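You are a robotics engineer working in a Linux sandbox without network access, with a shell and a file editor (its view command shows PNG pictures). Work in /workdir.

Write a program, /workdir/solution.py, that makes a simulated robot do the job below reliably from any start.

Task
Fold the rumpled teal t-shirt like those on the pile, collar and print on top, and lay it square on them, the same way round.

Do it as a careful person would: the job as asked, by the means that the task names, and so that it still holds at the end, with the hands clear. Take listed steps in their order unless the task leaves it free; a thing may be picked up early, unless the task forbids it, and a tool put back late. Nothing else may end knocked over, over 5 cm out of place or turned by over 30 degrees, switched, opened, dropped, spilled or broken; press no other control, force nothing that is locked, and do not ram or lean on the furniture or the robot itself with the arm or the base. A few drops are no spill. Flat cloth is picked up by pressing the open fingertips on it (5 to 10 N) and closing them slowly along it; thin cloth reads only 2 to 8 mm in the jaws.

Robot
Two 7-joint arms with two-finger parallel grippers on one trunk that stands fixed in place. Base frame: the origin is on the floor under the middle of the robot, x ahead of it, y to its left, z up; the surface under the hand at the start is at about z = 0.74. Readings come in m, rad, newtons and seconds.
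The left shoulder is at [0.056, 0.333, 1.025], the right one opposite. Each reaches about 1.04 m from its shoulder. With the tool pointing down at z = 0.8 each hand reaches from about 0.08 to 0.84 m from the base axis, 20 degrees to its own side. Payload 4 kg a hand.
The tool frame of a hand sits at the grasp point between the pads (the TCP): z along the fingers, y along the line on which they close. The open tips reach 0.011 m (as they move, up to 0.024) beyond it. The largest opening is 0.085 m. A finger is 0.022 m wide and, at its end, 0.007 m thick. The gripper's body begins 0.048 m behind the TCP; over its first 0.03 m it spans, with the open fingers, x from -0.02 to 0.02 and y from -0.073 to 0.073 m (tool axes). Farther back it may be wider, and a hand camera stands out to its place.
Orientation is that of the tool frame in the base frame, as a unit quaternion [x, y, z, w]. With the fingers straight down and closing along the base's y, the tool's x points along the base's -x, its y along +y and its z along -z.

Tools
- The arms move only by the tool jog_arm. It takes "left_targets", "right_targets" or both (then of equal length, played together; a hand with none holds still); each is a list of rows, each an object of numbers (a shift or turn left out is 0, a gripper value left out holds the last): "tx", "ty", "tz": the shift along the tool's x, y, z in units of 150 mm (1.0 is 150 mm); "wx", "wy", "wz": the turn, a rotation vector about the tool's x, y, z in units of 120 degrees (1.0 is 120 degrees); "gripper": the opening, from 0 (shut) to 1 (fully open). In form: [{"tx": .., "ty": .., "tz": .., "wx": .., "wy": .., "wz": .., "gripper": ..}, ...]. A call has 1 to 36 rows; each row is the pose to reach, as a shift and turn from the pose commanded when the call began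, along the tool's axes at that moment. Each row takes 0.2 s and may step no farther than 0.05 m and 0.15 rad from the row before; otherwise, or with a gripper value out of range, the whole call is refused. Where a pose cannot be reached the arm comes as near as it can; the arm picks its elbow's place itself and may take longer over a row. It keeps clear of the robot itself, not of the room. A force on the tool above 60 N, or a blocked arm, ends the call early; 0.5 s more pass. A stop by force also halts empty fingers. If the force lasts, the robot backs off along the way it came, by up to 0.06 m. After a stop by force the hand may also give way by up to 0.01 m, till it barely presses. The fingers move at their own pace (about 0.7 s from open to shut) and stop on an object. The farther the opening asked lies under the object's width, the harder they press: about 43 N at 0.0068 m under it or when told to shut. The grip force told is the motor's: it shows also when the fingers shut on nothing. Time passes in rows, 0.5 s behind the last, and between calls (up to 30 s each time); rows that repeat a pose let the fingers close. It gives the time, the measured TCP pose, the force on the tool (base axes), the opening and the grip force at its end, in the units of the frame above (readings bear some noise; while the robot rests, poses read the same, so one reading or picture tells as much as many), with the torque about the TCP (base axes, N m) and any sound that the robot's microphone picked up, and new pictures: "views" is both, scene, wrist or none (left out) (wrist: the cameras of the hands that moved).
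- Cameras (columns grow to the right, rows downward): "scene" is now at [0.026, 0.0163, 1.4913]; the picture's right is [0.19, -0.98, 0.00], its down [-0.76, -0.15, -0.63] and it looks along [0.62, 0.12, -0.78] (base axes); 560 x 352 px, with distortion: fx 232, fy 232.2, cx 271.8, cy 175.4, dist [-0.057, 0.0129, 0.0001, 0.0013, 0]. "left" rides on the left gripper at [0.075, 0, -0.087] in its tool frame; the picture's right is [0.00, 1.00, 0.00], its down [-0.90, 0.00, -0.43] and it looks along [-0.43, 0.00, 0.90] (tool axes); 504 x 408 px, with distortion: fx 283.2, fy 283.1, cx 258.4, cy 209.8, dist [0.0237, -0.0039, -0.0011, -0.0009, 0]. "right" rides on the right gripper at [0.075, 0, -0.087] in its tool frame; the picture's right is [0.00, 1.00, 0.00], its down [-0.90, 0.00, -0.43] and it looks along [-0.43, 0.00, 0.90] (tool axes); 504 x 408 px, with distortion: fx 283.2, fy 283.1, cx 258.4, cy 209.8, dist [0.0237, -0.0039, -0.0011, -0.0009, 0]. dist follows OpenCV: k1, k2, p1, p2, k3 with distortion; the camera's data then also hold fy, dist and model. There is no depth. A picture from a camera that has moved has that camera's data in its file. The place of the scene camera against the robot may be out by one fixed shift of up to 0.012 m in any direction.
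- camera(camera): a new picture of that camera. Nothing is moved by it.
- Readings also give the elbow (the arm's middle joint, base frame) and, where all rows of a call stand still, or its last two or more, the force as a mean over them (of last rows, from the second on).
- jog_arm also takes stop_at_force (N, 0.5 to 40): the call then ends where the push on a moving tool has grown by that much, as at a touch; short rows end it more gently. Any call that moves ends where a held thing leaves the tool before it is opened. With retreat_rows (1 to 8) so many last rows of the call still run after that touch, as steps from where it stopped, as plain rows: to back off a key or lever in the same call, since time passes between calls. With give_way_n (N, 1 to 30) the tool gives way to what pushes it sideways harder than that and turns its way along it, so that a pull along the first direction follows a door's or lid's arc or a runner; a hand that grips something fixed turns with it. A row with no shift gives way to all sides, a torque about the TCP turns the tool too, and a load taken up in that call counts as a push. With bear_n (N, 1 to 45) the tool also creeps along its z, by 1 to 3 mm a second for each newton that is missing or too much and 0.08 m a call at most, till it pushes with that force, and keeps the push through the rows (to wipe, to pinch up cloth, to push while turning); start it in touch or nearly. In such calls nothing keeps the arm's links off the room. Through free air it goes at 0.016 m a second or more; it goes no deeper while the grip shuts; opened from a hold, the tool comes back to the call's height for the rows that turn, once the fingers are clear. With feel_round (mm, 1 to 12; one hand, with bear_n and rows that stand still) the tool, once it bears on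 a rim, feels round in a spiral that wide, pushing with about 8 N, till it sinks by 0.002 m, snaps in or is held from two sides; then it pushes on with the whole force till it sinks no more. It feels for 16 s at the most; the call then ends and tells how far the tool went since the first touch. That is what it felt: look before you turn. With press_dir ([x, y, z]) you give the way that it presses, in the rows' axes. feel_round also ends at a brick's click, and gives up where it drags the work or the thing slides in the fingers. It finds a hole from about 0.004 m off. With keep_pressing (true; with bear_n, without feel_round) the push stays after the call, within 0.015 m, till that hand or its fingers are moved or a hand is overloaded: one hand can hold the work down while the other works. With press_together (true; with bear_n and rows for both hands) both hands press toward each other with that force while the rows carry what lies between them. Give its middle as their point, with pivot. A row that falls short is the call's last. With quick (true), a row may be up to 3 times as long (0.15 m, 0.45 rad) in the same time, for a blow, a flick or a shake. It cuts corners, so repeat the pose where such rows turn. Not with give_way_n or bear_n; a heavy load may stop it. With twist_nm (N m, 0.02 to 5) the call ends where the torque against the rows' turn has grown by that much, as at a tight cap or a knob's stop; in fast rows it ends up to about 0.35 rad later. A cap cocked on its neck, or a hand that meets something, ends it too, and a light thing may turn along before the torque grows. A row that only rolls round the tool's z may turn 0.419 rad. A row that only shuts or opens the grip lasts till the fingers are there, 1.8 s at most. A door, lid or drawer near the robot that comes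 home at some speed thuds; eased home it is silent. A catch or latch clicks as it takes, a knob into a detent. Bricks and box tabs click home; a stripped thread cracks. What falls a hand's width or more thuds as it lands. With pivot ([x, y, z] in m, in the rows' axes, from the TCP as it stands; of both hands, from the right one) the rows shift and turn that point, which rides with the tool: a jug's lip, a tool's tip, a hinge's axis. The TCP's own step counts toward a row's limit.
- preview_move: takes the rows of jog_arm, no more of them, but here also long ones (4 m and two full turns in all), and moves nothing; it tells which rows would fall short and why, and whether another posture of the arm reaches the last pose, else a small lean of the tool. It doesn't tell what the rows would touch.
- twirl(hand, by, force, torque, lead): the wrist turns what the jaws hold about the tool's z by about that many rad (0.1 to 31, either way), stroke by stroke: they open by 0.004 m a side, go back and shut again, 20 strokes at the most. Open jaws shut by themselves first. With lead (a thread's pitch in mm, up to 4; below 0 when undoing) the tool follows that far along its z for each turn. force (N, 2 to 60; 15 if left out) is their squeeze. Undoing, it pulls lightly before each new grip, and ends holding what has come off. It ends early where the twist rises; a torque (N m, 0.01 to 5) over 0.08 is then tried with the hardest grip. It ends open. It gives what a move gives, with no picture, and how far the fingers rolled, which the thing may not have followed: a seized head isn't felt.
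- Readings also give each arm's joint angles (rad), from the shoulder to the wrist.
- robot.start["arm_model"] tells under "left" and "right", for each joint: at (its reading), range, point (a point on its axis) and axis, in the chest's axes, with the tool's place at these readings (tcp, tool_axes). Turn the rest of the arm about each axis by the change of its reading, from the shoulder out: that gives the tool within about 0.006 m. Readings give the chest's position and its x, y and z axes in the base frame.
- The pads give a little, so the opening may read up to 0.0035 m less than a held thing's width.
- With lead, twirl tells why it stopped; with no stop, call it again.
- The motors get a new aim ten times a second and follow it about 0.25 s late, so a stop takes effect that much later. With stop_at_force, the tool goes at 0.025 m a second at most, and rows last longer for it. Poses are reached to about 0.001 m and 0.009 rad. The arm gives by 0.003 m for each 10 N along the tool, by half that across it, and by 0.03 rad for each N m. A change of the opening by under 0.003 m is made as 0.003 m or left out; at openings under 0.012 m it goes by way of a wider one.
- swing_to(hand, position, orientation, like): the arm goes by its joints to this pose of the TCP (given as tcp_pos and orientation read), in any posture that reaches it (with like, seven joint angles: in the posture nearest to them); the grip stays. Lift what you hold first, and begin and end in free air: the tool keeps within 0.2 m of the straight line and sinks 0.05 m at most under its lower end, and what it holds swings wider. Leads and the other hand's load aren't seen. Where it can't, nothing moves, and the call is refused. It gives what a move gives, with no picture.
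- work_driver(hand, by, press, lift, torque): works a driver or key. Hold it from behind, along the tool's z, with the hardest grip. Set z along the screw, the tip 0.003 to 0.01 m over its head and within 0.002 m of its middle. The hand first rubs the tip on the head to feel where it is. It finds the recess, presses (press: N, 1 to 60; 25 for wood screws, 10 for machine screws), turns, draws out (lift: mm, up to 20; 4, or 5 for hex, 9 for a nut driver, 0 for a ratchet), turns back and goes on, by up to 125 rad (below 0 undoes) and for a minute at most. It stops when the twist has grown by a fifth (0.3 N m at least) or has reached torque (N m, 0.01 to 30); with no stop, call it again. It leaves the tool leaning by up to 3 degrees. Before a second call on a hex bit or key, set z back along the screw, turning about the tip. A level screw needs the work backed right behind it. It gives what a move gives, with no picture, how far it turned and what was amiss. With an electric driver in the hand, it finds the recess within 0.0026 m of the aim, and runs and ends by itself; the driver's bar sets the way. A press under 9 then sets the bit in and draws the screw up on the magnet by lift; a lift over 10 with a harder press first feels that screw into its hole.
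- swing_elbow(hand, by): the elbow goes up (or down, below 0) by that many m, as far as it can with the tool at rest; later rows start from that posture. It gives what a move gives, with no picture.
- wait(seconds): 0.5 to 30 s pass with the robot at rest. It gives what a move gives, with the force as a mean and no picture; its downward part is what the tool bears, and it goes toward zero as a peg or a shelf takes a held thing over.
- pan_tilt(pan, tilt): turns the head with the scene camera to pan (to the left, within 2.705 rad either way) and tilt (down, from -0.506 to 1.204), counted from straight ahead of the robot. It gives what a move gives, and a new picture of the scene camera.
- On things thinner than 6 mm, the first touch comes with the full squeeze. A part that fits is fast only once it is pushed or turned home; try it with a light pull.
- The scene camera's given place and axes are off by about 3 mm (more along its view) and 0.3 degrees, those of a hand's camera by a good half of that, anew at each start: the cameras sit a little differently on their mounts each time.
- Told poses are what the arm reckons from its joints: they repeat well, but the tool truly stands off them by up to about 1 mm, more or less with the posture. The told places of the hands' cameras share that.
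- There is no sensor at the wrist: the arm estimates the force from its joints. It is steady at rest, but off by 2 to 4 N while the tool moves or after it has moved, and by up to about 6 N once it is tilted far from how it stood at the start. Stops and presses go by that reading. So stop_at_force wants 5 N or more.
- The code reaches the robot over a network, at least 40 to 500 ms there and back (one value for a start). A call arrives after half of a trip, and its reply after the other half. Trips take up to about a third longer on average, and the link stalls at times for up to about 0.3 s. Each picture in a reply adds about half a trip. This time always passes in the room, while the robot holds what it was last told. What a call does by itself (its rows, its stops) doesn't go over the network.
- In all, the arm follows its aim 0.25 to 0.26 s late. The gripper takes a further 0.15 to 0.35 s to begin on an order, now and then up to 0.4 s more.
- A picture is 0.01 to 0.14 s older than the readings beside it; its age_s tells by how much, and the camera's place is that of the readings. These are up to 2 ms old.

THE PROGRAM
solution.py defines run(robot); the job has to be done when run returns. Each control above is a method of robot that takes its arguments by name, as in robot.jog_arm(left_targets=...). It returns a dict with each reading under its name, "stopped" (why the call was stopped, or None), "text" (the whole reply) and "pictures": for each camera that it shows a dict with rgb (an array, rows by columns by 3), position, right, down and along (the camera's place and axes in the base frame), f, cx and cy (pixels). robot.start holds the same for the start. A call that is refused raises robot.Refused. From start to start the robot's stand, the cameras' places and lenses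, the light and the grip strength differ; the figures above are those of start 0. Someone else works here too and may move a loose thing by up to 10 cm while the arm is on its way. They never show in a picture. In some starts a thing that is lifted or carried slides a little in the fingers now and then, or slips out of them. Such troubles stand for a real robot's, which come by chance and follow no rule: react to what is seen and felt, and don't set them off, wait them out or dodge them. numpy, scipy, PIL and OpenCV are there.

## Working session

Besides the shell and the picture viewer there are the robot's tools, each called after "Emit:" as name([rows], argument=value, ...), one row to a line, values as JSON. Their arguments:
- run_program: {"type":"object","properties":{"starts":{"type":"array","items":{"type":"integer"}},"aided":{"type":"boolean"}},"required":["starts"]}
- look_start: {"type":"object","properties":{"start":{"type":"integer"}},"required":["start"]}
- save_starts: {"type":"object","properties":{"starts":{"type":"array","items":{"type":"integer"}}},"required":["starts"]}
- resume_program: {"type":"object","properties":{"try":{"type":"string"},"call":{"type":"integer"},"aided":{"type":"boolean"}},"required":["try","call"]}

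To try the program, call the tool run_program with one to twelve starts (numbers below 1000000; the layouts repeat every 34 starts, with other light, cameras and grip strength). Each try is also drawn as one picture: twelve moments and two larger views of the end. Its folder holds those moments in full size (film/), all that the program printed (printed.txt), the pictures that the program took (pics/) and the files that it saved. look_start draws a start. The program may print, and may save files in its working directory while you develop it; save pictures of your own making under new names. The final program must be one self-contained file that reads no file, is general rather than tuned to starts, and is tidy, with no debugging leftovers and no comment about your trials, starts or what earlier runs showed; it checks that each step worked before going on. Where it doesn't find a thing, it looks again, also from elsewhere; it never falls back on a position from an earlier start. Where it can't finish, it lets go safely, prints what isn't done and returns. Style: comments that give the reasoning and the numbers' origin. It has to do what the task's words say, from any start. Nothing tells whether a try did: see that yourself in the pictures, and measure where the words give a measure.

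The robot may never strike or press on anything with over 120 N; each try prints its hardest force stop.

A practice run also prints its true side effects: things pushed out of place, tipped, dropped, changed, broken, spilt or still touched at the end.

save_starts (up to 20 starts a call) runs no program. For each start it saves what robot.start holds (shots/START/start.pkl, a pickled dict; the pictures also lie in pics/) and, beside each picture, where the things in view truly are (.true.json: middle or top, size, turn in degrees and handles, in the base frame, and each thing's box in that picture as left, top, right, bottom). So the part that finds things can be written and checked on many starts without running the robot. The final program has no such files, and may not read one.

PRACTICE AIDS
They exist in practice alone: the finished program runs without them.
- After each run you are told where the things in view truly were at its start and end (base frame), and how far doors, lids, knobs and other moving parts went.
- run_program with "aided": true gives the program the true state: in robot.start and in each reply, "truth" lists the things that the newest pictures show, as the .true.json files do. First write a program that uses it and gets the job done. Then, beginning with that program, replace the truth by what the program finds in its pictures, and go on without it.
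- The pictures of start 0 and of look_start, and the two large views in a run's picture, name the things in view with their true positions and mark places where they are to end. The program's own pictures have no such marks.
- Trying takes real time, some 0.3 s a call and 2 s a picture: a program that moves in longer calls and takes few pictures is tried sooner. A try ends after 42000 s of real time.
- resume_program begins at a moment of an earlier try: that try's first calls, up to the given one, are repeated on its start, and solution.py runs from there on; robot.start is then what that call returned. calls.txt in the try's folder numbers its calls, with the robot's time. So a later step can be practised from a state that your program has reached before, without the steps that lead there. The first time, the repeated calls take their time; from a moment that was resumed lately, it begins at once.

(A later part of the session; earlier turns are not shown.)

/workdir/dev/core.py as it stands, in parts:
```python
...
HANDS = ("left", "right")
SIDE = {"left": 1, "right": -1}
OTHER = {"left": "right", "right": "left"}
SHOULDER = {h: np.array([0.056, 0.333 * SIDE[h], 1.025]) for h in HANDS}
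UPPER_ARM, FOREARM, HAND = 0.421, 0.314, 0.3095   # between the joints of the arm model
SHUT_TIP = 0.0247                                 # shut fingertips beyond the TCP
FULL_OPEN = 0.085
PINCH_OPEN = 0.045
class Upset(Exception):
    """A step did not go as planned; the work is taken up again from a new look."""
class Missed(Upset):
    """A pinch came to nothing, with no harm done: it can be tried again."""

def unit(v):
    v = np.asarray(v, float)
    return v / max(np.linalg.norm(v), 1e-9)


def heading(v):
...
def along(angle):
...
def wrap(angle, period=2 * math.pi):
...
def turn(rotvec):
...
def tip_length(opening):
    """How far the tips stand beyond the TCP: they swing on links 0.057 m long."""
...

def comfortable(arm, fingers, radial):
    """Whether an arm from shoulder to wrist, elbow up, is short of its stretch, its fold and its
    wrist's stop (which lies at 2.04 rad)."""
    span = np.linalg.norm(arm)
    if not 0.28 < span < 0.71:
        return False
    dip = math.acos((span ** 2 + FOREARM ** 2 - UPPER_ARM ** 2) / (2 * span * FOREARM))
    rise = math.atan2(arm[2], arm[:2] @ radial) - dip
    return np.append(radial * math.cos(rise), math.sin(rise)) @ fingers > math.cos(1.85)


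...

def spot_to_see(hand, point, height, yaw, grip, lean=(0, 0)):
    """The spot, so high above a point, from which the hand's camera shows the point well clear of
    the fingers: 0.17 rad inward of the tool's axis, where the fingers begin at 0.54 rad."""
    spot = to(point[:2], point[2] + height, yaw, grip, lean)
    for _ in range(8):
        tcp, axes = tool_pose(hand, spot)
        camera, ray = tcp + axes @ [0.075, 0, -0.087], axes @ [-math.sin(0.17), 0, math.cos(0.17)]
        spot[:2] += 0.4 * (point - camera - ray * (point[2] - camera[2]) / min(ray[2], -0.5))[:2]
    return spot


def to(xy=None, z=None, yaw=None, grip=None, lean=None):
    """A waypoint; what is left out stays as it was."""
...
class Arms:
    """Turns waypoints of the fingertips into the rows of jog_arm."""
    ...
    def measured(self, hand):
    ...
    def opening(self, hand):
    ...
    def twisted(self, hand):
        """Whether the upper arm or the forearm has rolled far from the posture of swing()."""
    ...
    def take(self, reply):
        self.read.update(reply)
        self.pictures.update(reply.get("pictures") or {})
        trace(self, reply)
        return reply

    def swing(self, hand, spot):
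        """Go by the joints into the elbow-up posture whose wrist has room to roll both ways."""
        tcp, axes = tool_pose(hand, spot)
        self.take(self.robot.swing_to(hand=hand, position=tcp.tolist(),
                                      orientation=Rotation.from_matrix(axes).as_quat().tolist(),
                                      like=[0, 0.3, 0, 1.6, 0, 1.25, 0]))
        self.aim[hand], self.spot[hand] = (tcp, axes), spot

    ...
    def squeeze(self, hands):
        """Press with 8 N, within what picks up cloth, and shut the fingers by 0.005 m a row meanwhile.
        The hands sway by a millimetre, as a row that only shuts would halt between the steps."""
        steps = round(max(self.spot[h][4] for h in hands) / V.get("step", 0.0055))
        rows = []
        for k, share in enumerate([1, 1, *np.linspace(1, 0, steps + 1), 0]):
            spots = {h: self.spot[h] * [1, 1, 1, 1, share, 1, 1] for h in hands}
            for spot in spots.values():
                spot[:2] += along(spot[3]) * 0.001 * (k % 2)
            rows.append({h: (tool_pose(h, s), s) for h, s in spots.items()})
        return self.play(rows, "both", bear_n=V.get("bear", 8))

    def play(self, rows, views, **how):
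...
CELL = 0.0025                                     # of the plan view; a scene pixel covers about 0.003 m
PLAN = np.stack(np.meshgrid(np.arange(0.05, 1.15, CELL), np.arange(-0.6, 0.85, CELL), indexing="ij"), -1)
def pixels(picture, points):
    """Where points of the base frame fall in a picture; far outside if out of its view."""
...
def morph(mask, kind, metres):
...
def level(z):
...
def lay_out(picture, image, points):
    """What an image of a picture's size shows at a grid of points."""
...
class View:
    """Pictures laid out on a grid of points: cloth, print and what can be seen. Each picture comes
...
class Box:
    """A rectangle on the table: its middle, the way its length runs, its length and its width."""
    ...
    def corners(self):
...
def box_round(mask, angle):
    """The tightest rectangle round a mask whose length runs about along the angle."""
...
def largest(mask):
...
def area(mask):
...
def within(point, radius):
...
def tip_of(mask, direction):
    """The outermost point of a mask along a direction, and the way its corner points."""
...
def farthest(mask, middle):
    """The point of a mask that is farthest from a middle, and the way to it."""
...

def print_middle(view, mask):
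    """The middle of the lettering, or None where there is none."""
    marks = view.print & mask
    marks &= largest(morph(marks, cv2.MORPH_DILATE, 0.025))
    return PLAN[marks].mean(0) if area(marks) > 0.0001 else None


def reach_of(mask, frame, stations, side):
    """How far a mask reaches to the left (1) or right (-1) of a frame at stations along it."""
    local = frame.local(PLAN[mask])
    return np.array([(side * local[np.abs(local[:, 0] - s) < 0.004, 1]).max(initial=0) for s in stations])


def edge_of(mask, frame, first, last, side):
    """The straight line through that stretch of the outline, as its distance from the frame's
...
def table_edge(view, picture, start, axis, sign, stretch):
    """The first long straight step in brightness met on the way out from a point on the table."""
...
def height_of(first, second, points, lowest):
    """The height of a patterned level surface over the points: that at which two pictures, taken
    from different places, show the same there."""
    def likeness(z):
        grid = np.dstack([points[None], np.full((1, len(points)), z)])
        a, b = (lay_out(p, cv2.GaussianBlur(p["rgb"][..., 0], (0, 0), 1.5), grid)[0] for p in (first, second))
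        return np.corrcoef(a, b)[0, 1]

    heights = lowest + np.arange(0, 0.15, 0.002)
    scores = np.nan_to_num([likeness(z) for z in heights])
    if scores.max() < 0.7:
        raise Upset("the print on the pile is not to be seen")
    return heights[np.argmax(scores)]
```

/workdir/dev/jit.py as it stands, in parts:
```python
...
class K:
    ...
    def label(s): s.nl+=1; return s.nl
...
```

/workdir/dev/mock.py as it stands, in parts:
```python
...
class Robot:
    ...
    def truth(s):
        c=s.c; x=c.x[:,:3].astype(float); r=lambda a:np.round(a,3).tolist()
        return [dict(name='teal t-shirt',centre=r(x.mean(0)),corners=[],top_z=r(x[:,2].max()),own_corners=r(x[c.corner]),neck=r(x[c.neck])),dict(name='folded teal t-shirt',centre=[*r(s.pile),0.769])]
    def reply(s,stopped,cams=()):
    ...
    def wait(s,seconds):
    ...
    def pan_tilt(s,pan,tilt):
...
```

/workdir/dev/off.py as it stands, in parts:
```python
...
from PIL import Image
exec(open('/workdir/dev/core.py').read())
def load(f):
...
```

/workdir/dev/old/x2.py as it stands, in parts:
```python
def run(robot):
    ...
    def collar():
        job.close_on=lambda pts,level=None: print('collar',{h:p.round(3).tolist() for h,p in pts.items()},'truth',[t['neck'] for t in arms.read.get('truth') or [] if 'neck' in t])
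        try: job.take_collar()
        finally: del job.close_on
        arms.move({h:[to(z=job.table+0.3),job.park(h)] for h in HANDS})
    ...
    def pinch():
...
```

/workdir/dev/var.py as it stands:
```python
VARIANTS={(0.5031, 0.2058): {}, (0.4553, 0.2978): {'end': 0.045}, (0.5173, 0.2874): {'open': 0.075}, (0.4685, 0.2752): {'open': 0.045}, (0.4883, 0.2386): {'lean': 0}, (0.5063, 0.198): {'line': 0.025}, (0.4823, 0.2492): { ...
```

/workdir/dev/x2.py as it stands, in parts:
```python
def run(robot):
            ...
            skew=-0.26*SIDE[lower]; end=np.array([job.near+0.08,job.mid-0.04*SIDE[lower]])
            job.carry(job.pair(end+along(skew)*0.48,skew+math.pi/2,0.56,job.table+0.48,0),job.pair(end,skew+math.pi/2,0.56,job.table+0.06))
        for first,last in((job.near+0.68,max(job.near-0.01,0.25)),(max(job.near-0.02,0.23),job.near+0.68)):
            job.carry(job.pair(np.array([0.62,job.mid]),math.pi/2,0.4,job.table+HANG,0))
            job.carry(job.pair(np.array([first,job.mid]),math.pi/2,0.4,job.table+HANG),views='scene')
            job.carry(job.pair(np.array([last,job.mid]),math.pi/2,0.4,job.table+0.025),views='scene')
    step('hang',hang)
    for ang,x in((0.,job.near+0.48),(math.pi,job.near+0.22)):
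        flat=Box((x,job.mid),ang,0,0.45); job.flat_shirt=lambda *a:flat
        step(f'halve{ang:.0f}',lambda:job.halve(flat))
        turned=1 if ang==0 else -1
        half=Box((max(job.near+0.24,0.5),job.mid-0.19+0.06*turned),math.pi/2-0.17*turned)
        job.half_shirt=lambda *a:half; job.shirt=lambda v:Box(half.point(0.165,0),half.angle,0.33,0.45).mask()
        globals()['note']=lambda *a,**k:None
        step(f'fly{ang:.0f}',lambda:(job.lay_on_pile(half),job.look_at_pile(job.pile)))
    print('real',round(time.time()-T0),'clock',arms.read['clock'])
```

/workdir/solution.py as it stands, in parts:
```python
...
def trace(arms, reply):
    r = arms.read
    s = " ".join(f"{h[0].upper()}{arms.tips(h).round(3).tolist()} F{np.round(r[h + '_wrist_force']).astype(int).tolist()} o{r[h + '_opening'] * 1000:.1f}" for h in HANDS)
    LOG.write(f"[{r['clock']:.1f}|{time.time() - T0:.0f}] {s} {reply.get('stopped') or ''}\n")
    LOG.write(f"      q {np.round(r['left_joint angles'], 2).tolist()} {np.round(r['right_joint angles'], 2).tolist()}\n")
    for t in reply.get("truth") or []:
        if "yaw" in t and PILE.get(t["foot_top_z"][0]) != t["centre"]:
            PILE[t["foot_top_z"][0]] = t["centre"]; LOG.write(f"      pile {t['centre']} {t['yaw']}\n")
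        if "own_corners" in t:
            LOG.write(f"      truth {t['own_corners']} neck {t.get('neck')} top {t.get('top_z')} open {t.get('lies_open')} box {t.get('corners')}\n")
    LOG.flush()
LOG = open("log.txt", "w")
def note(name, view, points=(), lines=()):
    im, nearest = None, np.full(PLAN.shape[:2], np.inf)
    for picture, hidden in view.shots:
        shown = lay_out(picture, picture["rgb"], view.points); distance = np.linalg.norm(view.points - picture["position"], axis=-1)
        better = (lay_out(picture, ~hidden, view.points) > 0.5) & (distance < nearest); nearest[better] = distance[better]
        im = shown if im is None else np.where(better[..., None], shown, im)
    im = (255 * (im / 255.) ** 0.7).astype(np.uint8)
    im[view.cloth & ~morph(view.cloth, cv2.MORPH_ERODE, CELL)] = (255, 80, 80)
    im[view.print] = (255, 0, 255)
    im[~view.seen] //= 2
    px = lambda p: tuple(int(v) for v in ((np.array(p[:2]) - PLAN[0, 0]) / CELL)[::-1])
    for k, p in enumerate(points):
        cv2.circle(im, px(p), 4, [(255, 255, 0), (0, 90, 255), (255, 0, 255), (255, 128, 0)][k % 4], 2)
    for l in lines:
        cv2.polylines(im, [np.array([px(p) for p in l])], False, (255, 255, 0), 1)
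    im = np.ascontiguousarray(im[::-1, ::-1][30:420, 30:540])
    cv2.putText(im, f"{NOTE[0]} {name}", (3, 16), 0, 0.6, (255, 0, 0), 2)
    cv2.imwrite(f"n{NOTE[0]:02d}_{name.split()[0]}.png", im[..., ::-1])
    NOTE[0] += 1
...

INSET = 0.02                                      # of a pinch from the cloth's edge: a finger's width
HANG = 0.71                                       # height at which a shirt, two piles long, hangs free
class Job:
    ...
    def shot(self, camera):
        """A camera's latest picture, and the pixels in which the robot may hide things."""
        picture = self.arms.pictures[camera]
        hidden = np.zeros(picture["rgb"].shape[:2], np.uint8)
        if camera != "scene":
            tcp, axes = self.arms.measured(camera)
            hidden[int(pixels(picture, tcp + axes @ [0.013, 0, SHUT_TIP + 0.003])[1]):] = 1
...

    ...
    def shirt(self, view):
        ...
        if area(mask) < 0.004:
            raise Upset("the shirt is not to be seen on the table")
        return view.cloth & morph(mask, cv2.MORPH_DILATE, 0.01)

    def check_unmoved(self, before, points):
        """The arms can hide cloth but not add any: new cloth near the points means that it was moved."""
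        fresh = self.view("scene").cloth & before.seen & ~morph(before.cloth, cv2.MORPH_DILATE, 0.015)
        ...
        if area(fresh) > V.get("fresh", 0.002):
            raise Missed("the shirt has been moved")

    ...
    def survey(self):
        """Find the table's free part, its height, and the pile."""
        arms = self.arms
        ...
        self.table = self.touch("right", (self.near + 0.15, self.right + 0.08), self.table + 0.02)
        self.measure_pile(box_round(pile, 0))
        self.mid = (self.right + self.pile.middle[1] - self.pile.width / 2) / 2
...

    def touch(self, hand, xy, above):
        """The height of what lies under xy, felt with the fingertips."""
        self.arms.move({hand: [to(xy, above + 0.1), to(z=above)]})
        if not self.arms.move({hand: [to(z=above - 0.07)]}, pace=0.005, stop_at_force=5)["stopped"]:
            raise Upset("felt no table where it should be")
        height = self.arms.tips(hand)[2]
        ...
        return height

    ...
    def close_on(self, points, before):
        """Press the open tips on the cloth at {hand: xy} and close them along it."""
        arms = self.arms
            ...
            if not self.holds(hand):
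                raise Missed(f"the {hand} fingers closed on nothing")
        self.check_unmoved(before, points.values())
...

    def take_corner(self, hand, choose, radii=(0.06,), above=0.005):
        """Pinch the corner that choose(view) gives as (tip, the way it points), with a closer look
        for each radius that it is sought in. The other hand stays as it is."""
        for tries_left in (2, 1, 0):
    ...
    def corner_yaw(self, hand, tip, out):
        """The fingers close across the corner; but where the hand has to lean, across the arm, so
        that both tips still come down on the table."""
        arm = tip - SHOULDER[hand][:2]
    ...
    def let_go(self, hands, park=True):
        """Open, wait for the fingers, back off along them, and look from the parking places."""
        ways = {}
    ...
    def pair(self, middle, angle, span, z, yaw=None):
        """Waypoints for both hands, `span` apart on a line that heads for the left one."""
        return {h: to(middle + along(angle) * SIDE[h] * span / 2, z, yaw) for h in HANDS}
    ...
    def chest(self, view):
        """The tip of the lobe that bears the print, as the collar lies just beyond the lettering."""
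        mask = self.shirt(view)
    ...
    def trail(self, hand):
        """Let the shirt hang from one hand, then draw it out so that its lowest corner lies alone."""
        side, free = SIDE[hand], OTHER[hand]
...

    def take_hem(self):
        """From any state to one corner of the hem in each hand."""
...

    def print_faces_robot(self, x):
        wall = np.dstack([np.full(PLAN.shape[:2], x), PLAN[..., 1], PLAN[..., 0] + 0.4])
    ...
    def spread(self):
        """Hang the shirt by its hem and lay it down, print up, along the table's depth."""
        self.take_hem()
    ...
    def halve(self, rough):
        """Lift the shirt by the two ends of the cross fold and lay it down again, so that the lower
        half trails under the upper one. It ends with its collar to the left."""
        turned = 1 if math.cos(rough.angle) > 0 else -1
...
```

```bash
cd /workdir/dev; cat > a2.py <<'EOF'
from off import *
import sys
def rd(l):
    t=[np.array(ast.literal_eval(x)) for x in re.findall(r'[LRF](\[.*?\])',l)]
    u=unit(t[0]-t[2]); return round(float(np.linalg.norm(t[0]-t[2])),3),round(float(-t[1]@u),1),round(float(t[3]@u),1)
for s in sys.argv[2].split(','):
    L=[l for l in open(f'/workdir/runs/{sys.argv[1]}_start{s}/log.txt') if l.startswith('[')]
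    for k,l in enumerate(L):
        if 'as much as' in l and k>8: print(s,re.search(r'row \d+ \((\w+)',l)[1][0],rd(L[k-1]),rd(l),rd(L[k+1]), 'hem' if ' 1.4' in l[:50] else '')
EOF
python a2.py 011 14,15,16,17,18,19,20,21,22,23,24,25; python sh.py 011 16,17,23 hang,flat 4 0.9
```

```text
14 l (0.419, 1.0, 1.7) (0.53, 3.9, 4.1) (0.516, 2.2, 1.9) 
14 l (0.44, 0.3, -0.5) (0.601, 2.2, 2.9) (0.579, -0.3, -1.0) 
14 r (0.331, 1.0, -1.0) (0.413, 3.0, 2.0) (0.395, 0.0, 0.0) hem
15 l (0.407, 1.0, 0.7) (0.597, 5.3, 2.9) (0.579, 1.9, 0.0) 
15 l (0.324, -0.0, 0.0) (0.468, 4.0, 4.0) (0.449, 2.0, 1.0) hem
16 r (0.411, -1.0, 0.3) (0.532, 0.3, 1.9) (0.512, -1.0, 0.3) 
16 r (0.322, -1.0, -1.0) (0.39, 0.0, 2.1) (0.371, -2.0, 0.0) hem
17 r (0.382, -0.7, 1.9) (0.549, 2.0, 4.8) (0.533, -0.2, 2.9) 
17 l (0.327, -2.0, 2.0) (0.419, 1.0, 6.0) (0.401, -1.0, 3.0) hem
18 l (0.426, -0.3, 1.2) (0.503, 2.9, 4.1) (0.483, 1.0, 2.1) 
18 l (0.444, -0.2, 2.4) (0.597, 4.1, 5.3) (0.577, 1.0, 2.4) 
19 l (0.419, 0.2, 1.0) (0.517, 4.4, 4.1) (0.498, 1.7, 0.7) 
19 l (0.443, 0.5, 0.5) (0.597, 3.4, 2.9) (0.577, 2.9, 1.7) 
19 r (0.329, -0.9, 1.0) (0.452, 3.0, 3.0) (0.433, 3.0, 2.0) hem
20 r (0.406, 0.4, -1.2) (0.517, 3.6, 2.9) (0.5, 1.9, 0.0) 
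20 l (0.441, 0.5, -0.2) (0.574, 4.8, 2.9) (0.554, 1.9, 1.0) 
20 l (0.329, 2.0, -1.0) (0.443, 5.0, 3.0) (0.427, 3.0, 1.0) hem
21 l (0.372, 1.9, -0.3) (0.569, 4.4, 1.0) (0.549, 3.7, -1.0) 
21 r (0.329, 2.0, -1.0) (0.429, 5.0, 3.0) (0.412, 5.0, 1.0) hem
22 r (0.391, 0.0, 0.5) (0.525, 1.9, 2.2) (0.505, 1.0, 0.5) 
22 r (0.326, 1.0, -0.0) (0.431, 4.0, 3.0) (0.413, 2.0, 2.0) hem
23 r (0.374, 0.5, 2.4) (0.52, 3.9, 5.8) (0.501, 0.7, 4.3) 
23 r (0.442, 0.7, 3.9) (0.525, 3.9, 6.2) (0.507, 1.9, 4.3) 
23 r (0.328, -0.0, 3.0) (0.434, 4.0, 7.0) (0.417, 1.0, 4.0) hem
24 r (0.441, 0.7, -1.2) (0.537, 1.7, -0.3) (0.515, 3.3, -0.5) 
24 r (0.328, 2.0, -3.0) (0.434, 6.0, 2.0) (0.414, 3.0, 0.0) hem
25 r (0.438, 1.2, -0.9) (0.557, 3.4, 4.1) (0.535, 2.2, 0.5) 
25 r (0.328, 1.1, -1.1) (0.43, 3.1, 2.9) (0.409, 1.0, 1.0) hem
```

View /workdir/dev/t.png

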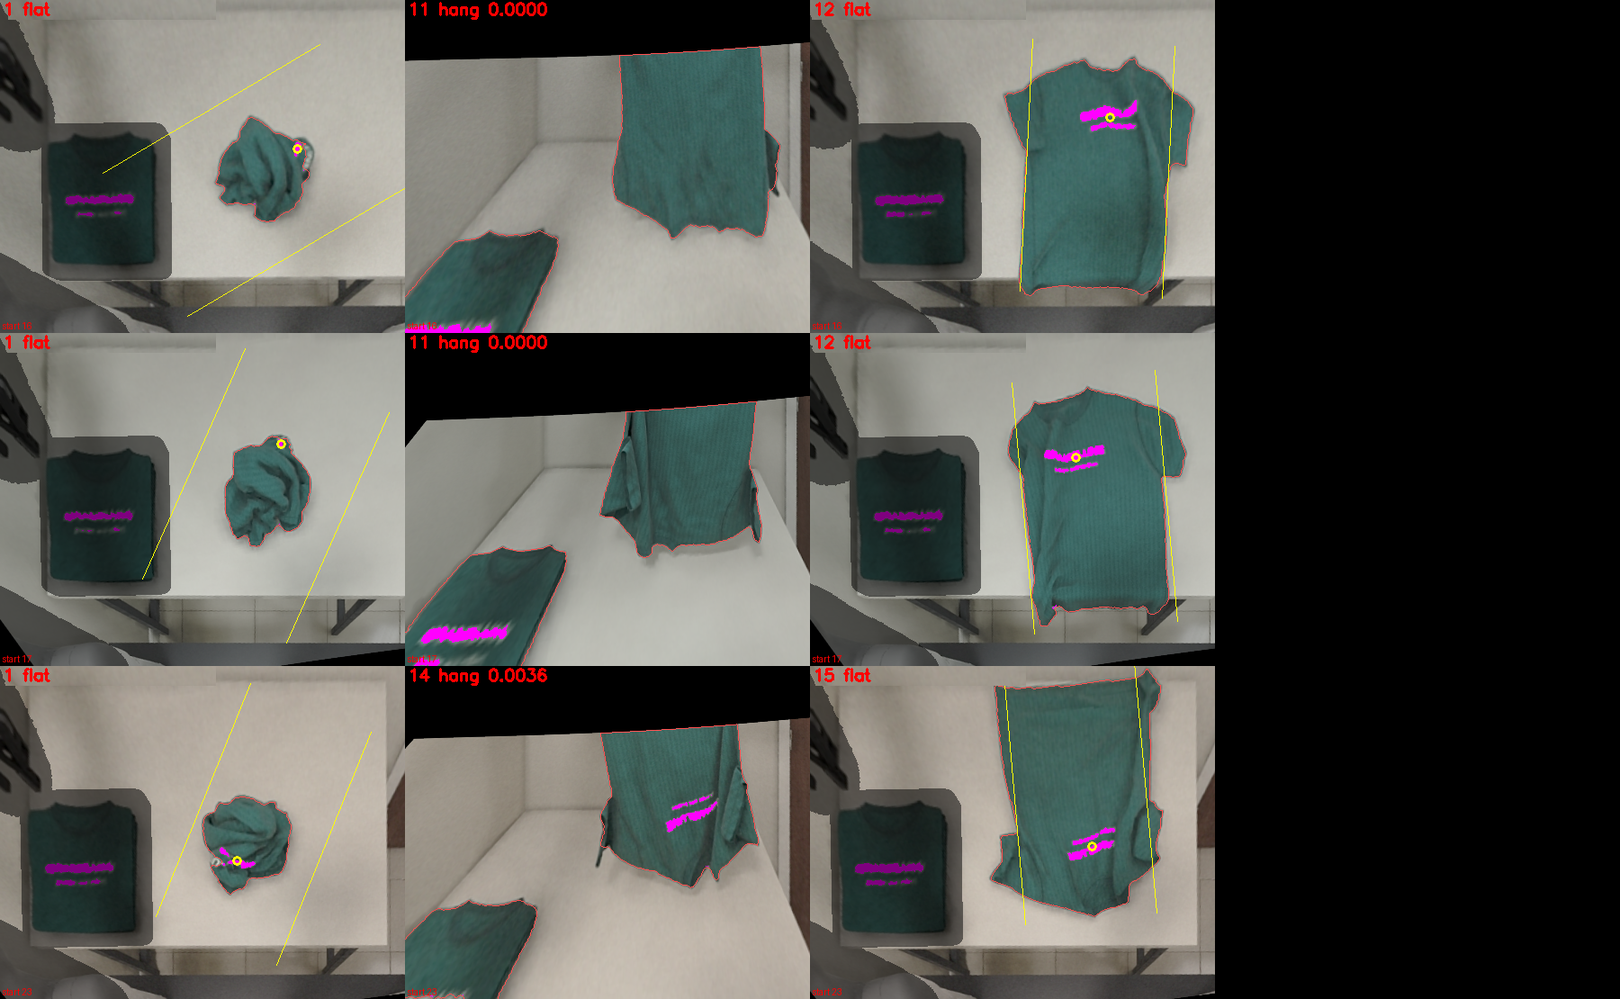

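```bash
cd /workdir/dev; mkdir -p old/b011; cp core.py work.py dbg.py x2.py x3.py old/b011/
python - <<'EOF'
s=open('core.py').read()
a=s.index('def comfortable'); b=s.index('def spot_to_see')
s=s[:a]+'''def comfortable(arm, fingers, longest):
    """Whether an arm from shoulder to wrist, elbow up, is short of its stretch, its fold and its
    wrist's stop (which lies at 2.04 rad)."""
    span, radial = np.linalg.norm(arm), unit(arm[:2])
    if not 0.28 < span < longest:
        return False
    dip = math.acos((span ** 2 + FOREARM ** 2 - UPPER_ARM ** 2) / (2 * span * FOREARM))
    rise = math.atan2(arm[2], arm[:2] @ radial) - dip
    return np.append(radial * math.cos(rise), math.sin(rise)) @ fingers > math.cos(1.85)


def tool_pose(hand, spot):
    """The TCP pose for a spot: (fingertips x, y, z, heading of the hand camera, opening,
    lean toward x, lean toward y). The hand leans further where the arm needs it."""
    tips, length = spot[:3], tip_length(spot[4])
    axes = turn([spot[6], -spot[5], 0]) @ turn([0, 0, spot[3]]) @ np.diag([1., -1., -1.])
    out = tips - SHOULDER[hand]
    hinge = unit(np.cross(axes[:, 2], out))
    most = math.acos(np.clip(unit(out) @ axes[:, 2], -1, 1))
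    if np.linalg.norm(out - axes[:, 2] * (HAND + length)) <= 0.28:
        most = -0.6
    # Far out the elbow straightens rather than the wrist, which spins when it comes into line.
    longest = np.clip(np.linalg.norm(out) - 0.32, 0.71, 0.73)

    def fits(angle):
        fingers = turn(hinge * angle) @ axes[:, 2]
        return comfortable(out - fingers * (HAND + length), fingers, longest)

    if not fits(0):
        low, high = 0., most
        for angle in np.linspace(0, most, 16)[1:]:
            if fits(angle):
                high = angle
                break
            low = angle
        for _ in range(5):
            middle = (low + high) / 2
            low, high = (low, middle) if fits(middle) else (middle, high)
        axes = turn(hinge * high) @ axes
    return tips - axes[:, 2] * length, axes


'''+s[b:]
s=s.replace('        trace(self, reply)\n','')
s=s.replace('V.get("step", 0.0055)','0.0055').replace('return self.play(rows, "both", bear_n=V.get("bear", 8))','return self.play(rows, "scene", bear_n=8)')
a=s.index('def print_middle'); b=s.index('def reach_of')
s=s[:a]+'''def lettering(view, mask):
    """The points of the print on a piece of cloth, or None where none shows."""
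    marks = view.print & mask
    marks &= largest(morph(marks, cv2.MORPH_DILATE, 0.025))
    return PLAN[marks] if area(marks) > 0.0001 else None


def slant(letters, frame):
    """How far the lines of print climb along a frame for each metre to its left."""
    lengthwise, leftward = np.linalg.eigh(np.cov(frame.local(letters).T))[1][:, 1]
    return math.tan(math.atan2(lengthwise, leftward))


'''+s[b:]
open('core.py','w').write(s)
EOF
cat > work.py <<'EOF'

# ---------------------------------------------------------------- the job

INSET = 0.02                                      # of a pinch from the cloth's edge: a finger's width
HANG = 0.71                                       # height at which a shirt, two piles long, hangs free
BODY = 1.6                                        # a spread shirt's width over a folded one's
DEEPER = 0.013
TAPER = 0.05
LINE = -0.01
SHORT = 0.025
END = 0.02
LEAN = 0.7
FORWARD = 0.006
GATE = 1.
PAT = 0.03
TOP_OPEN = 0.025


class Job:
    def __init__(self, robot):
        self.robot, self.arms = robot, Arms(robot)
        self.table = 0.74
        self.pile = None
        self.halved = None                        # the way the collar heads, once the shirt is halved
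        self.stacked = False

    # ---- looking

    def shot(self, camera):
        """A camera's latest picture, and the pixels in which the robot may hide things."""
        picture = self.arms.pictures[camera]
        hidden = np.zeros(picture["rgb"].shape[:2], np.uint8)
        if camera != "scene":
            tcp, axes = self.arms.measured(camera)
            hidden[int(pixels(picture, tcp + axes @ [0.013, 0, SHUT_TIP + 0.003])[1]):] = 1
            return picture, hidden > 0
        for hand in HANDS:
            tcp, axes = self.arms.measured(hand)
            chain = [SHOULDER[hand], np.array(self.arms.read[hand + "_elbow"]), tcp - axes[:, 2] * HAND,
                     tcp - axes[:, 2] * 0.1, tcp + axes @ [0.07, 0, -0.11], tcp - axes[:, 2] * 0.03]
            for point in np.vstack([np.linspace(a, b, 12) for a, b in zip(chain, chain[1:])]):
                depth = (point - picture["position"]) @ picture["along"]
                if depth > 0.1:
                    cv2.circle(hidden, tuple(map(int, pixels(picture, point))), int(picture["f"] * 0.07 / depth), 1, -1)
        return picture, hidden > 0

    def view(self, *cameras, above=0.005):
        """The table's top as the cameras' latest pictures show it, with the pile left out."""
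        shots = [self.shot(camera) for camera in cameras]
        view = View(level(self.table + above), *shots)
        covered = np.zeros(PLAN.shape[:2], np.uint8)
        for picture, _ in shots:
            eye, foot = np.array(picture["position"]), self.pile.corners()
            top = eye[:2] + (foot - eye[:2]) * (eye[2] - self.table - above) / max(eye[2] - self.pile_top, 0.05)
            cells = ((np.vstack([foot, top]) - PLAN[0, 0]) / CELL)[:, ::-1].astype(np.int32)
            cv2.fillConvexPoly(covered, cv2.convexHull(cells), 1)
        # The scene camera's place may be out by 0.012 m, which slanting rays make twice as much.
        covered = morph(covered, cv2.MORPH_DILATE, 0.025 if "scene" in cameras else 0.015)
        # What hangs over the table's edge cannot be pinched, and the hands keep off the wall behind.
        covered |= (PLAN[..., 0] < self.near + 0.01) | (PLAN[..., 0] > self.near + 0.7) | (PLAN[..., 1] < self.right + 0.01)
        view.cloth &= ~covered
        view.seen &= ~covered
        return view

    def shirt(self, view):
        mask = largest(morph(view.cloth, cv2.MORPH_OPEN, 0.005))
        if area(mask) < 0.004:
            raise Lost("the shirt is not to be seen on the table")
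        return view.cloth & morph(mask, cv2.MORPH_DILATE, 0.01)

    def check_unmoved(self, before, points):
        """The arms can hide cloth but not add any: new cloth near the points means that it was moved."""
        fresh = self.view("scene").cloth & before.seen & ~morph(before.cloth, cv2.MORPH_DILATE, 0.015)
        fresh &= np.any([within(point, 0.3) for point in points], axis=0)
        if area(fresh) > 0.002:
            raise Missed("the shirt has been moved")

    def overlook(self, middle, angle, yaw, grip):
        """Both hand cameras' view of the table from 0.5 m up, which is true to about 0.003 m."""
        points = {h: np.append(middle + along(angle) * SIDE[h] * 0.15, self.table) for h in HANDS}
        self.arms.move({h: [spot_to_see(h, points[h], 0.4, yaw, grip)] for h in HANDS}, views="both")
        return self.view(*HANDS)

    def park(self, hand):
        return to((0.42, 0.42 * SIDE[hand]), self.table + 0.3, 0, PINCH_OPEN, (0, 0))

    def survey(self, pan):
        """Find the table's free part, its height, and the pile."""
        arms = self.arms
        for hand in HANDS:
            arms.swing(hand, to((0.48, 0.3 * SIDE[hand]), self.table + 0.28, 0, FULL_OPEN, (0, 0)))
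        arms.take(self.robot.pan_tilt(pan=pan, tilt=0.95))
        arms.move({"left": [to((0.7, 0.2), 1.2, grip=PINCH_OPEN)], "right": [self.park("right")]}, views="scene")
        view = View(level(self.table), self.shot("scene"))
        labels, count = ndimage.label(view.cloth)
        blobs = sorted((labels == k for k in range(1, count + 1)), key=area)[-2:]
        if len(blobs) < 2 or area(blobs[0]) < 0.01:
            raise Upset("the shirt and the pile are not both to be seen")
        # The pile is the one that fills its rectangle, as far as the arms let it be seen.
        heap, pile = sorted(blobs, key=lambda m: area(m & view.seen) / area(box_round(m, 0).mask(CELL) & view.seen))
        middle, picture = PLAN[heap].mean(0), arms.pictures["scene"]
        self.near = table_edge(view, picture, middle, 0, -1, 0.25)
        self.right = table_edge(view, picture, (self.near + 0.12, middle[1]), 1, -1, 0.1)
        self.table = self.touch("right", (self.near + 0.15, self.right + 0.08), self.table + 0.02)
        rough = box_round(pile, 0)
        aside, above = (self.look_at_pile(rough, leftward) for leftward in (-0.2, -0.02))
        self.pile_top = height_of(aside[0], above[0], PLAN[rough.mask(-0.07)], self.table)
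        self.measure_pile(above, rough)
        self.mid = (self.right + self.pile.middle[1] - self.pile.width / 2) / 2

    def touch(self, hand, xy, above):
        """The height of what lies under xy, felt with the fingertips."""
        self.arms.move({hand: [to(xy, above + 0.1), to(z=above)]})
        if not self.arms.move({hand: [to(z=above - 0.07)]}, pace=0.005, stop_at_force=5)["stopped"]:
            raise Upset("felt no table where it should be")
        height = self.arms.tips(hand)[2]
        self.arms.move({hand: [to(z=height + 0.1)]})
        return height

    def look_at_pile(self, rough, leftward):
        """The hand camera sees only 0.19 rad outward of the tool's axis, so the hand leans."""
        spot = spot_to_see("left", np.append(rough.point(0, leftward), self.table), 0.46, 0, 0, (0.25, 0))
        self.arms.move({"left": [spot], "right": [self.park("right")]}, views="both")
        return self.shot("left")

    def measure_pile(self, shot, rough):
        """The top shirt's outline and print. Its rounded edges are widest some 0.005 m under its top."""
        view = View(level(self.pile_top - 0.005), shot)
        mask = largest(morph(view.cloth & view.seen & rough.mask(0.04), cv2.MORPH_OPEN, 0.005))
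        letters = lettering(view, morph(mask, cv2.MORPH_ERODE, 0.02))
        if letters is None:
            raise Upset("the print on the pile is not to be seen")
        self.pile = box_round(mask, 0)
        self.print_to_fold = self.pile.length / 2 + self.pile.local(letters.mean(0))[0]
        self.print_points = len(letters)

    # ---- handling

    def close_on(self, points, surface):
        """Press the open tips on the cloth at {hand: xy} and close them along it."""
        arms = self.arms
        for hand in points:
            arms.aim[hand] = arms.measured(hand)
        arms.move({h: [to(xy, surface + 0.045), to(z=surface + 0.007)] for h, xy in points.items()})
        arms.squeeze(list(points))
        for hand in points:
            if not self.holds(hand):
                raise Missed(f"the {hand} fingers closed on nothing")

    def holds(self, hand):
        return self.arms.spot[hand][4] < 0.001 < self.arms.opening(hand)

    def take_corner(self, hand, choose, radii=(0.06,), above=0.005):
        """Pinch the corner that choose(view) gives as (tip, the way it points), with a closer look
        for each radius that it is sought in. The other hand stays as it is."""
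        for tries_left in (2, 1, 0):
            try:
                before = self.view("scene")
                tip, out = choose(self.view("scene", above=above))
                for radius in radii:
                    yaw = self.corner_yaw(hand, tip, out)
                    spot = spot_to_see(hand, np.append(tip, self.table), 0.08 + 1.5 * radius, yaw, PINCH_OPEN)
                    self.arms.move({hand: [spot]}, views="both")
                    self.check_unmoved(before, [tip])
                    view = self.view(hand)
                    tip, way = tip_of(view.cloth & view.seen & within(tip, radius), out)
                self.close_on({hand: tip - unit(way + out) * INSET}, self.table)
                return self.check_unmoved(before, [tip])
            except Missed:
                if not tries_left:
                    raise
                self.let_go([hand])

    def corner_yaw(self, hand, tip, out):
        """The fingers close across the corner; but where the hand has to lean, across the arm, so
        that both tips still come down on the table."""
        arm = tip - SHOULDER[hand][:2]
        if np.linalg.norm(arm) > 0.7:
            return heading(arm)
        return wrap(heading(out) - 0.2 * SIDE[hand], math.pi) + 0.2 * SIDE[hand]

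    def pick_up(self, points, yaw):
        """Pinch a point with each hand. Returns their distance."""
        before = self.view("scene")
        self.arms.move({h: [to(xy, self.table + 0.12, yaw, lean=(0, 0))] for h, xy in points.items()}, views="scene")
        self.check_unmoved(before, points.values())
        self.close_on(points, self.table)
        self.check_unmoved(before, points.values())
        return np.linalg.norm(points["left"] - points["right"])

    def let_go(self, hands, park=True):
        """Open, wait for the fingers, back off along them, and look from the parking places."""
        ways = {}
        for hand in hands:
            here, back = self.arms.spot[hand][:3], -self.arms.aim[hand][1][:, 2]
            steps = [here + back * distance for distance in (0.002, 0.004, 0.006, 0.008, 0.07)]
            ways[hand] = [to(p[:2], p[2], grip=0.03) for p in steps] + [to(z=steps[-1][2] + 0.07)] + [self.park(hand)] * park
        self.arms.move(ways, views="scene")

    def pair(self, middle, angle, span, z, yaw=None):
        """Waypoints for both hands, `span` apart on a line that heads for the left one."""
        return {h: to(middle + along(angle) * SIDE[h] * span / 2, z, yaw) for h in HANDS}

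    def carry(self, *pairs, **how):
        reply = self.arms.move({h: [pair[h] for pair in pairs] for h in HANDS}, **how)
        if not all(map(self.holds, HANDS)):
            raise Upset("the shirt has slipped from a hand")
        return reply

    def span(self):
        return np.linalg.norm(self.arms.tips("left") - self.arms.tips("right"))

    def stretch(self, middle, angle, z, yaw, least, most):
        """Lift by both hands and draw them apart till the cloth is taut. The stop lies well over the
        force's error of 4 N, and the knit gives by 0.03 m under it, so the hands ease off by that."""
        self.carry(self.pair(middle, angle, min(least, self.span()), z, yaw))
        if not self.carry(self.pair(middle, angle, most, z), pace=0.005, stop_at_force=7, views="scene")["stopped"]:
            return most
        span = self.span() - 0.03
        self.carry(self.pair(middle, angle, span, z), views="scene")
        return span

    # ---- spreading

    def chest(self, view):
        """The tip of the lobe that bears the print, as the collar lies just beyond the lettering."""
        mask = self.shirt(view)
        letters = lettering(view, mask)
        return farthest(mask if letters is None else mask & within(letters.mean(0), 0.09), PLAN[mask].mean(0))

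    def take_chest(self):
        """Pinch the shirt near its collar. Returns the hand that has it."""
        hand = "left" if self.chest(self.view("scene", above=0.025))[0][1] > 0.02 else "right"
        self.take_corner(hand, self.chest, (0.09, 0.03), above=0.025)
        return hand

    def take_off_pile(self):
        """Pinch the shirt that lies on the pile under its collar. Returns the hand that has it."""
        xy = self.pile.point(0.09, 0)
        self.arms.move({"left": [to(xy, self.pile_top + 0.15, 0, TOP_OPEN, (0, 0))]})
        self.close_on({"left": xy}, self.pile_top + 0.02)
        self.arms.move({"left": [to(z=self.pile_top + 0.35)]})
        return "left"

    def trail(self, hand):
        """Let the shirt hang from one hand, then draw it out so that its lowest corner lies alone."""
        side, free = SIDE[hand], OTHER[hand]
        way = [to(z=min(self.arms.spot[hand][2] + 0.15, self.table + HANG)),
               to((0.55, self.mid - 0.19 * side), self.table + HANG, 0, lean=(0, 0)),
               to((0.55, self.mid + 0.29 * side), self.table + 0.29)]
        self.arms.move({hand: way, free: [self.park(free)] * 3}, views="scene")
        if not self.holds(hand):
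            raise Upset("the shirt has slipped from the hand")

    def corner_toward(self, direction):
        return lambda view: tip_of(self.shirt(view), direction)

    def take_hem(self, upper):
        """From the chest in one hand to one corner of the hem in each."""
        lower = OTHER[upper]
        # Hung by its chest, a shirt's lowest point is a corner of the hem.
        self.trail(upper)
        self.take_corner(lower, self.corner_toward((0, SIDE[lower])))
        # Hung by chest and corner, its lowest point is the hem's other corner: lay it down so.
        skew = -0.26 * SIDE[lower]
        end = np.array([self.near + 0.08, self.mid - 0.04 * SIDE[lower]])
        other_corner = self.corner_toward(along(skew + 0.45 * SIDE[lower]))
        for tries_left in (2, 1, 0):
            span = self.stretch(end + along(skew) * 0.48, skew + math.pi / 2, self.table + 0.48, 0, 0.44, 0.72)
            self.carry(self.pair(end, skew + math.pi / 2, span, self.table + 0.06), views="scene")
            apart = np.linalg.norm(other_corner(self.view("scene"))[0] - self.arms.tips(lower)[:2])
            # Where the corners lie much closer than the hem is wide, the hand has a bunch of it.
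            if 0.55 < apart / (BODY * self.pile.width) < 1.15 or not tries_left:
                break
            self.let_go([lower])
            self.take_corner(lower, other_corner)
        self.let_go([upper])
        self.take_corner(upper, other_corner)

    def print_faces_robot(self, x):
        """Whether the shirt that hangs across the table at x shows a quarter of its print or more."""
        wall = np.dstack([np.full(PLAN.shape[:2], x), PLAN[..., 1], PLAN[..., 0] + 0.4])
        view = View(wall, self.shot("scene"))
        sheet = largest(view.cloth & (np.abs(wall[..., 1] - self.mid) < 0.33) & (wall[..., 2] > self.table + 0.08))
        return (view.print & sheet).sum() > self.print_points / 4

    def spread(self, upper):
        """Hang the shirt by its hem and lay it down, print up, along the table's depth."""
        self.halved, self.stacked = None, False
        self.take_hem(upper)
        span = self.stretch(np.array([0.62, self.mid]), math.pi / 2, self.table + HANG, 0, 0.33, 0.52)
        first, last = self.near + 0.68, max(self.near - 0.01, 0.25)
        if self.print_faces_robot(0.62):
            first, last = max(self.near - 0.02, 0.23), self.near + 0.68
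        # Going down no faster than along, the hands keep the cloth that is laid from bunching.
        low = max(0.025, HANG - 0.02 - abs(last - first))
        self.carry(self.pair(np.array([first, self.mid]), math.pi / 2, span, self.table + HANG))
        self.carry(self.pair(np.array([last, self.mid]), math.pi / 2, span, self.table + low))
        self.let_go(HANDS)

    # ---- folding

    def flat_shirt(self, view, angle=None):
        """A Box as wide as the shirt on the line where it is to be halved, heading for the collar;
        None unless the body lies spread, print up, with its sides straight."""
        mask = self.shirt(view)
        letters = lettering(view, mask)
        if letters is None:
            return None
        middle = letters.mean(0)
        frame = Box(middle, heading(middle - PLAN[mask].mean(0)) if angle is None else angle)
        for _ in range(3):
            # The sleeves end 0.1 m under the print.
            (left, one, stray), (right, two, other) = (edge_of(mask, frame, -0.33, -0.13, side) for side in (1, -1))
            frame = Box(middle, (one + two) / 2)
        # Hanging by the hem's corners has sheared the knit, and its rows run like the lines of print.
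        # They also arch, the more so the more the sides draw in toward the hem.
        taper, climb = one - two, slant(letters, frame)
        depth = self.print_to_fold + DEEPER + TAPER * taper
        ends = np.array([frame.point(climb * y - depth, y) for y in (left - taper * depth / 2, taper * depth / 2 - right)])
        line = Box(ends.mean(0), heading(ends[0] - ends[1]) - math.pi / 2, 0, np.linalg.norm(ends[0] - ends[1]))
        # A lengthwise pleat will be pulled out, but a hem that is turned back could come into the pinch.
        below = reach_of(mask, Box(line.middle, frame.angle + math.pi / 2), (-0.14, 0, 0.14), 1).min()
        spread = 0.78 < line.width / (BODY * self.pile.width) < 1.15 and below > 0.19 and max(stray, other) < 0.012
        even = abs(taper) < 0.25 * GATE and abs(climb) < 0.25 * GATE and abs(left - right) < 0.1 * GATE
        return line if spread and even else None

    def half_shirt(self, view, angle):
        """A Box in the middle of the cross fold, heading for the collar and as long as the halved
        shirt; None unless that fold is straight, level with the print and as far under it as it should be."""
        mask = self.shirt(view)
        letters = lettering(view, mask)
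        if letters is None:
            return None
        middle = letters.mean(0)
        for _ in range(2):
            below, across, stray = edge_of(mask, Box(middle, angle + math.pi / 2), -0.17, 0.17, 1)
            angle = across - math.pi / 2
        extra = below - self.print_to_fold
        half = Box(middle - along(angle) * below, angle, self.pile.length + extra)
        climb = slant(letters, half)
        return half if abs(extra - 0.004) < 0.018 * GATE and abs(climb) < 0.12 * GATE and stray < 0.012 else None

    def halve(self, rough):
        """Lift the shirt by the two ends of the cross fold and lay it down again, so that the lower
        half trails under the upper one. It ends with its collar to the left."""
        turned = 1 if math.cos(rough.angle) > 0 else -1
        view = self.overlook(rough.point(0.05, 0), rough.angle + turned * math.pi / 2, wrap(rough.angle - math.pi / 2), PINCH_OPEN)
        line = self.flat_shirt(view, rough.angle)
        if line is None:
            raise Unfit("the shirt is not spread as well as it seemed")
        yaw, across = wrap(line.angle - math.pi / 2), (1 + turned) * math.pi / 2
        span = self.pick_up({h: line.point(0, turned * SIDE[h] * (line.width / 2 - INSET)) for h in HANDS}, yaw)
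        high = self.table + self.pile.length + 0.04
        taut = max(span, BODY * self.pile.width - 2 * INSET) + 0.012
        span = self.stretch(line.middle, yaw + across, high - 0.03, yaw, span, taut)
        # The hand nearer to the robot has to stay out of the other arm's way.
        goal = Box((max(self.near + 0.24, 0.5), self.mid - 0.19 + 0.06 * turned), math.pi / 2 - 0.17 * turned)
        start, last = goal.point(self.pile.length + 0.07, 0), goal.angle - math.pi / 2

        def hands(place, yaw, z, lean):
            pair = self.pair(place, yaw + across, span, z, yaw)
            pair["right"][5:] = along(yaw + math.pi / 2) * lean
            return pair

        self.carry(*[hands(line.middle + (start - line.middle) * s, yaw + (last - yaw) * s, high, 0.45 * s)
                     for s in np.linspace(0, 1, 7)[1:]])
        self.carry(hands(goal.middle, last, self.table + 0.02, 0.3), pace=0.035)
        self.halved = goal.angle
        self.let_go(HANDS)

    def stack(self, rough):
        """Hang the halved shirt by its right side fold and take it to the pile."""
        # The pile is measured anew, as someone may have moved it meanwhile.
        self.measure_pile(self.look_at_pile(self.pile, -0.02), self.pile)
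        pile = self.pile
        view = self.overlook(rough.point(pile.length / 2, -0.03), rough.angle, rough.angle, 0.06)
        half = self.half_shirt(view, rough.angle)
        if half is None:
            raise Unfit("the shirt is not halved as well as it seemed")
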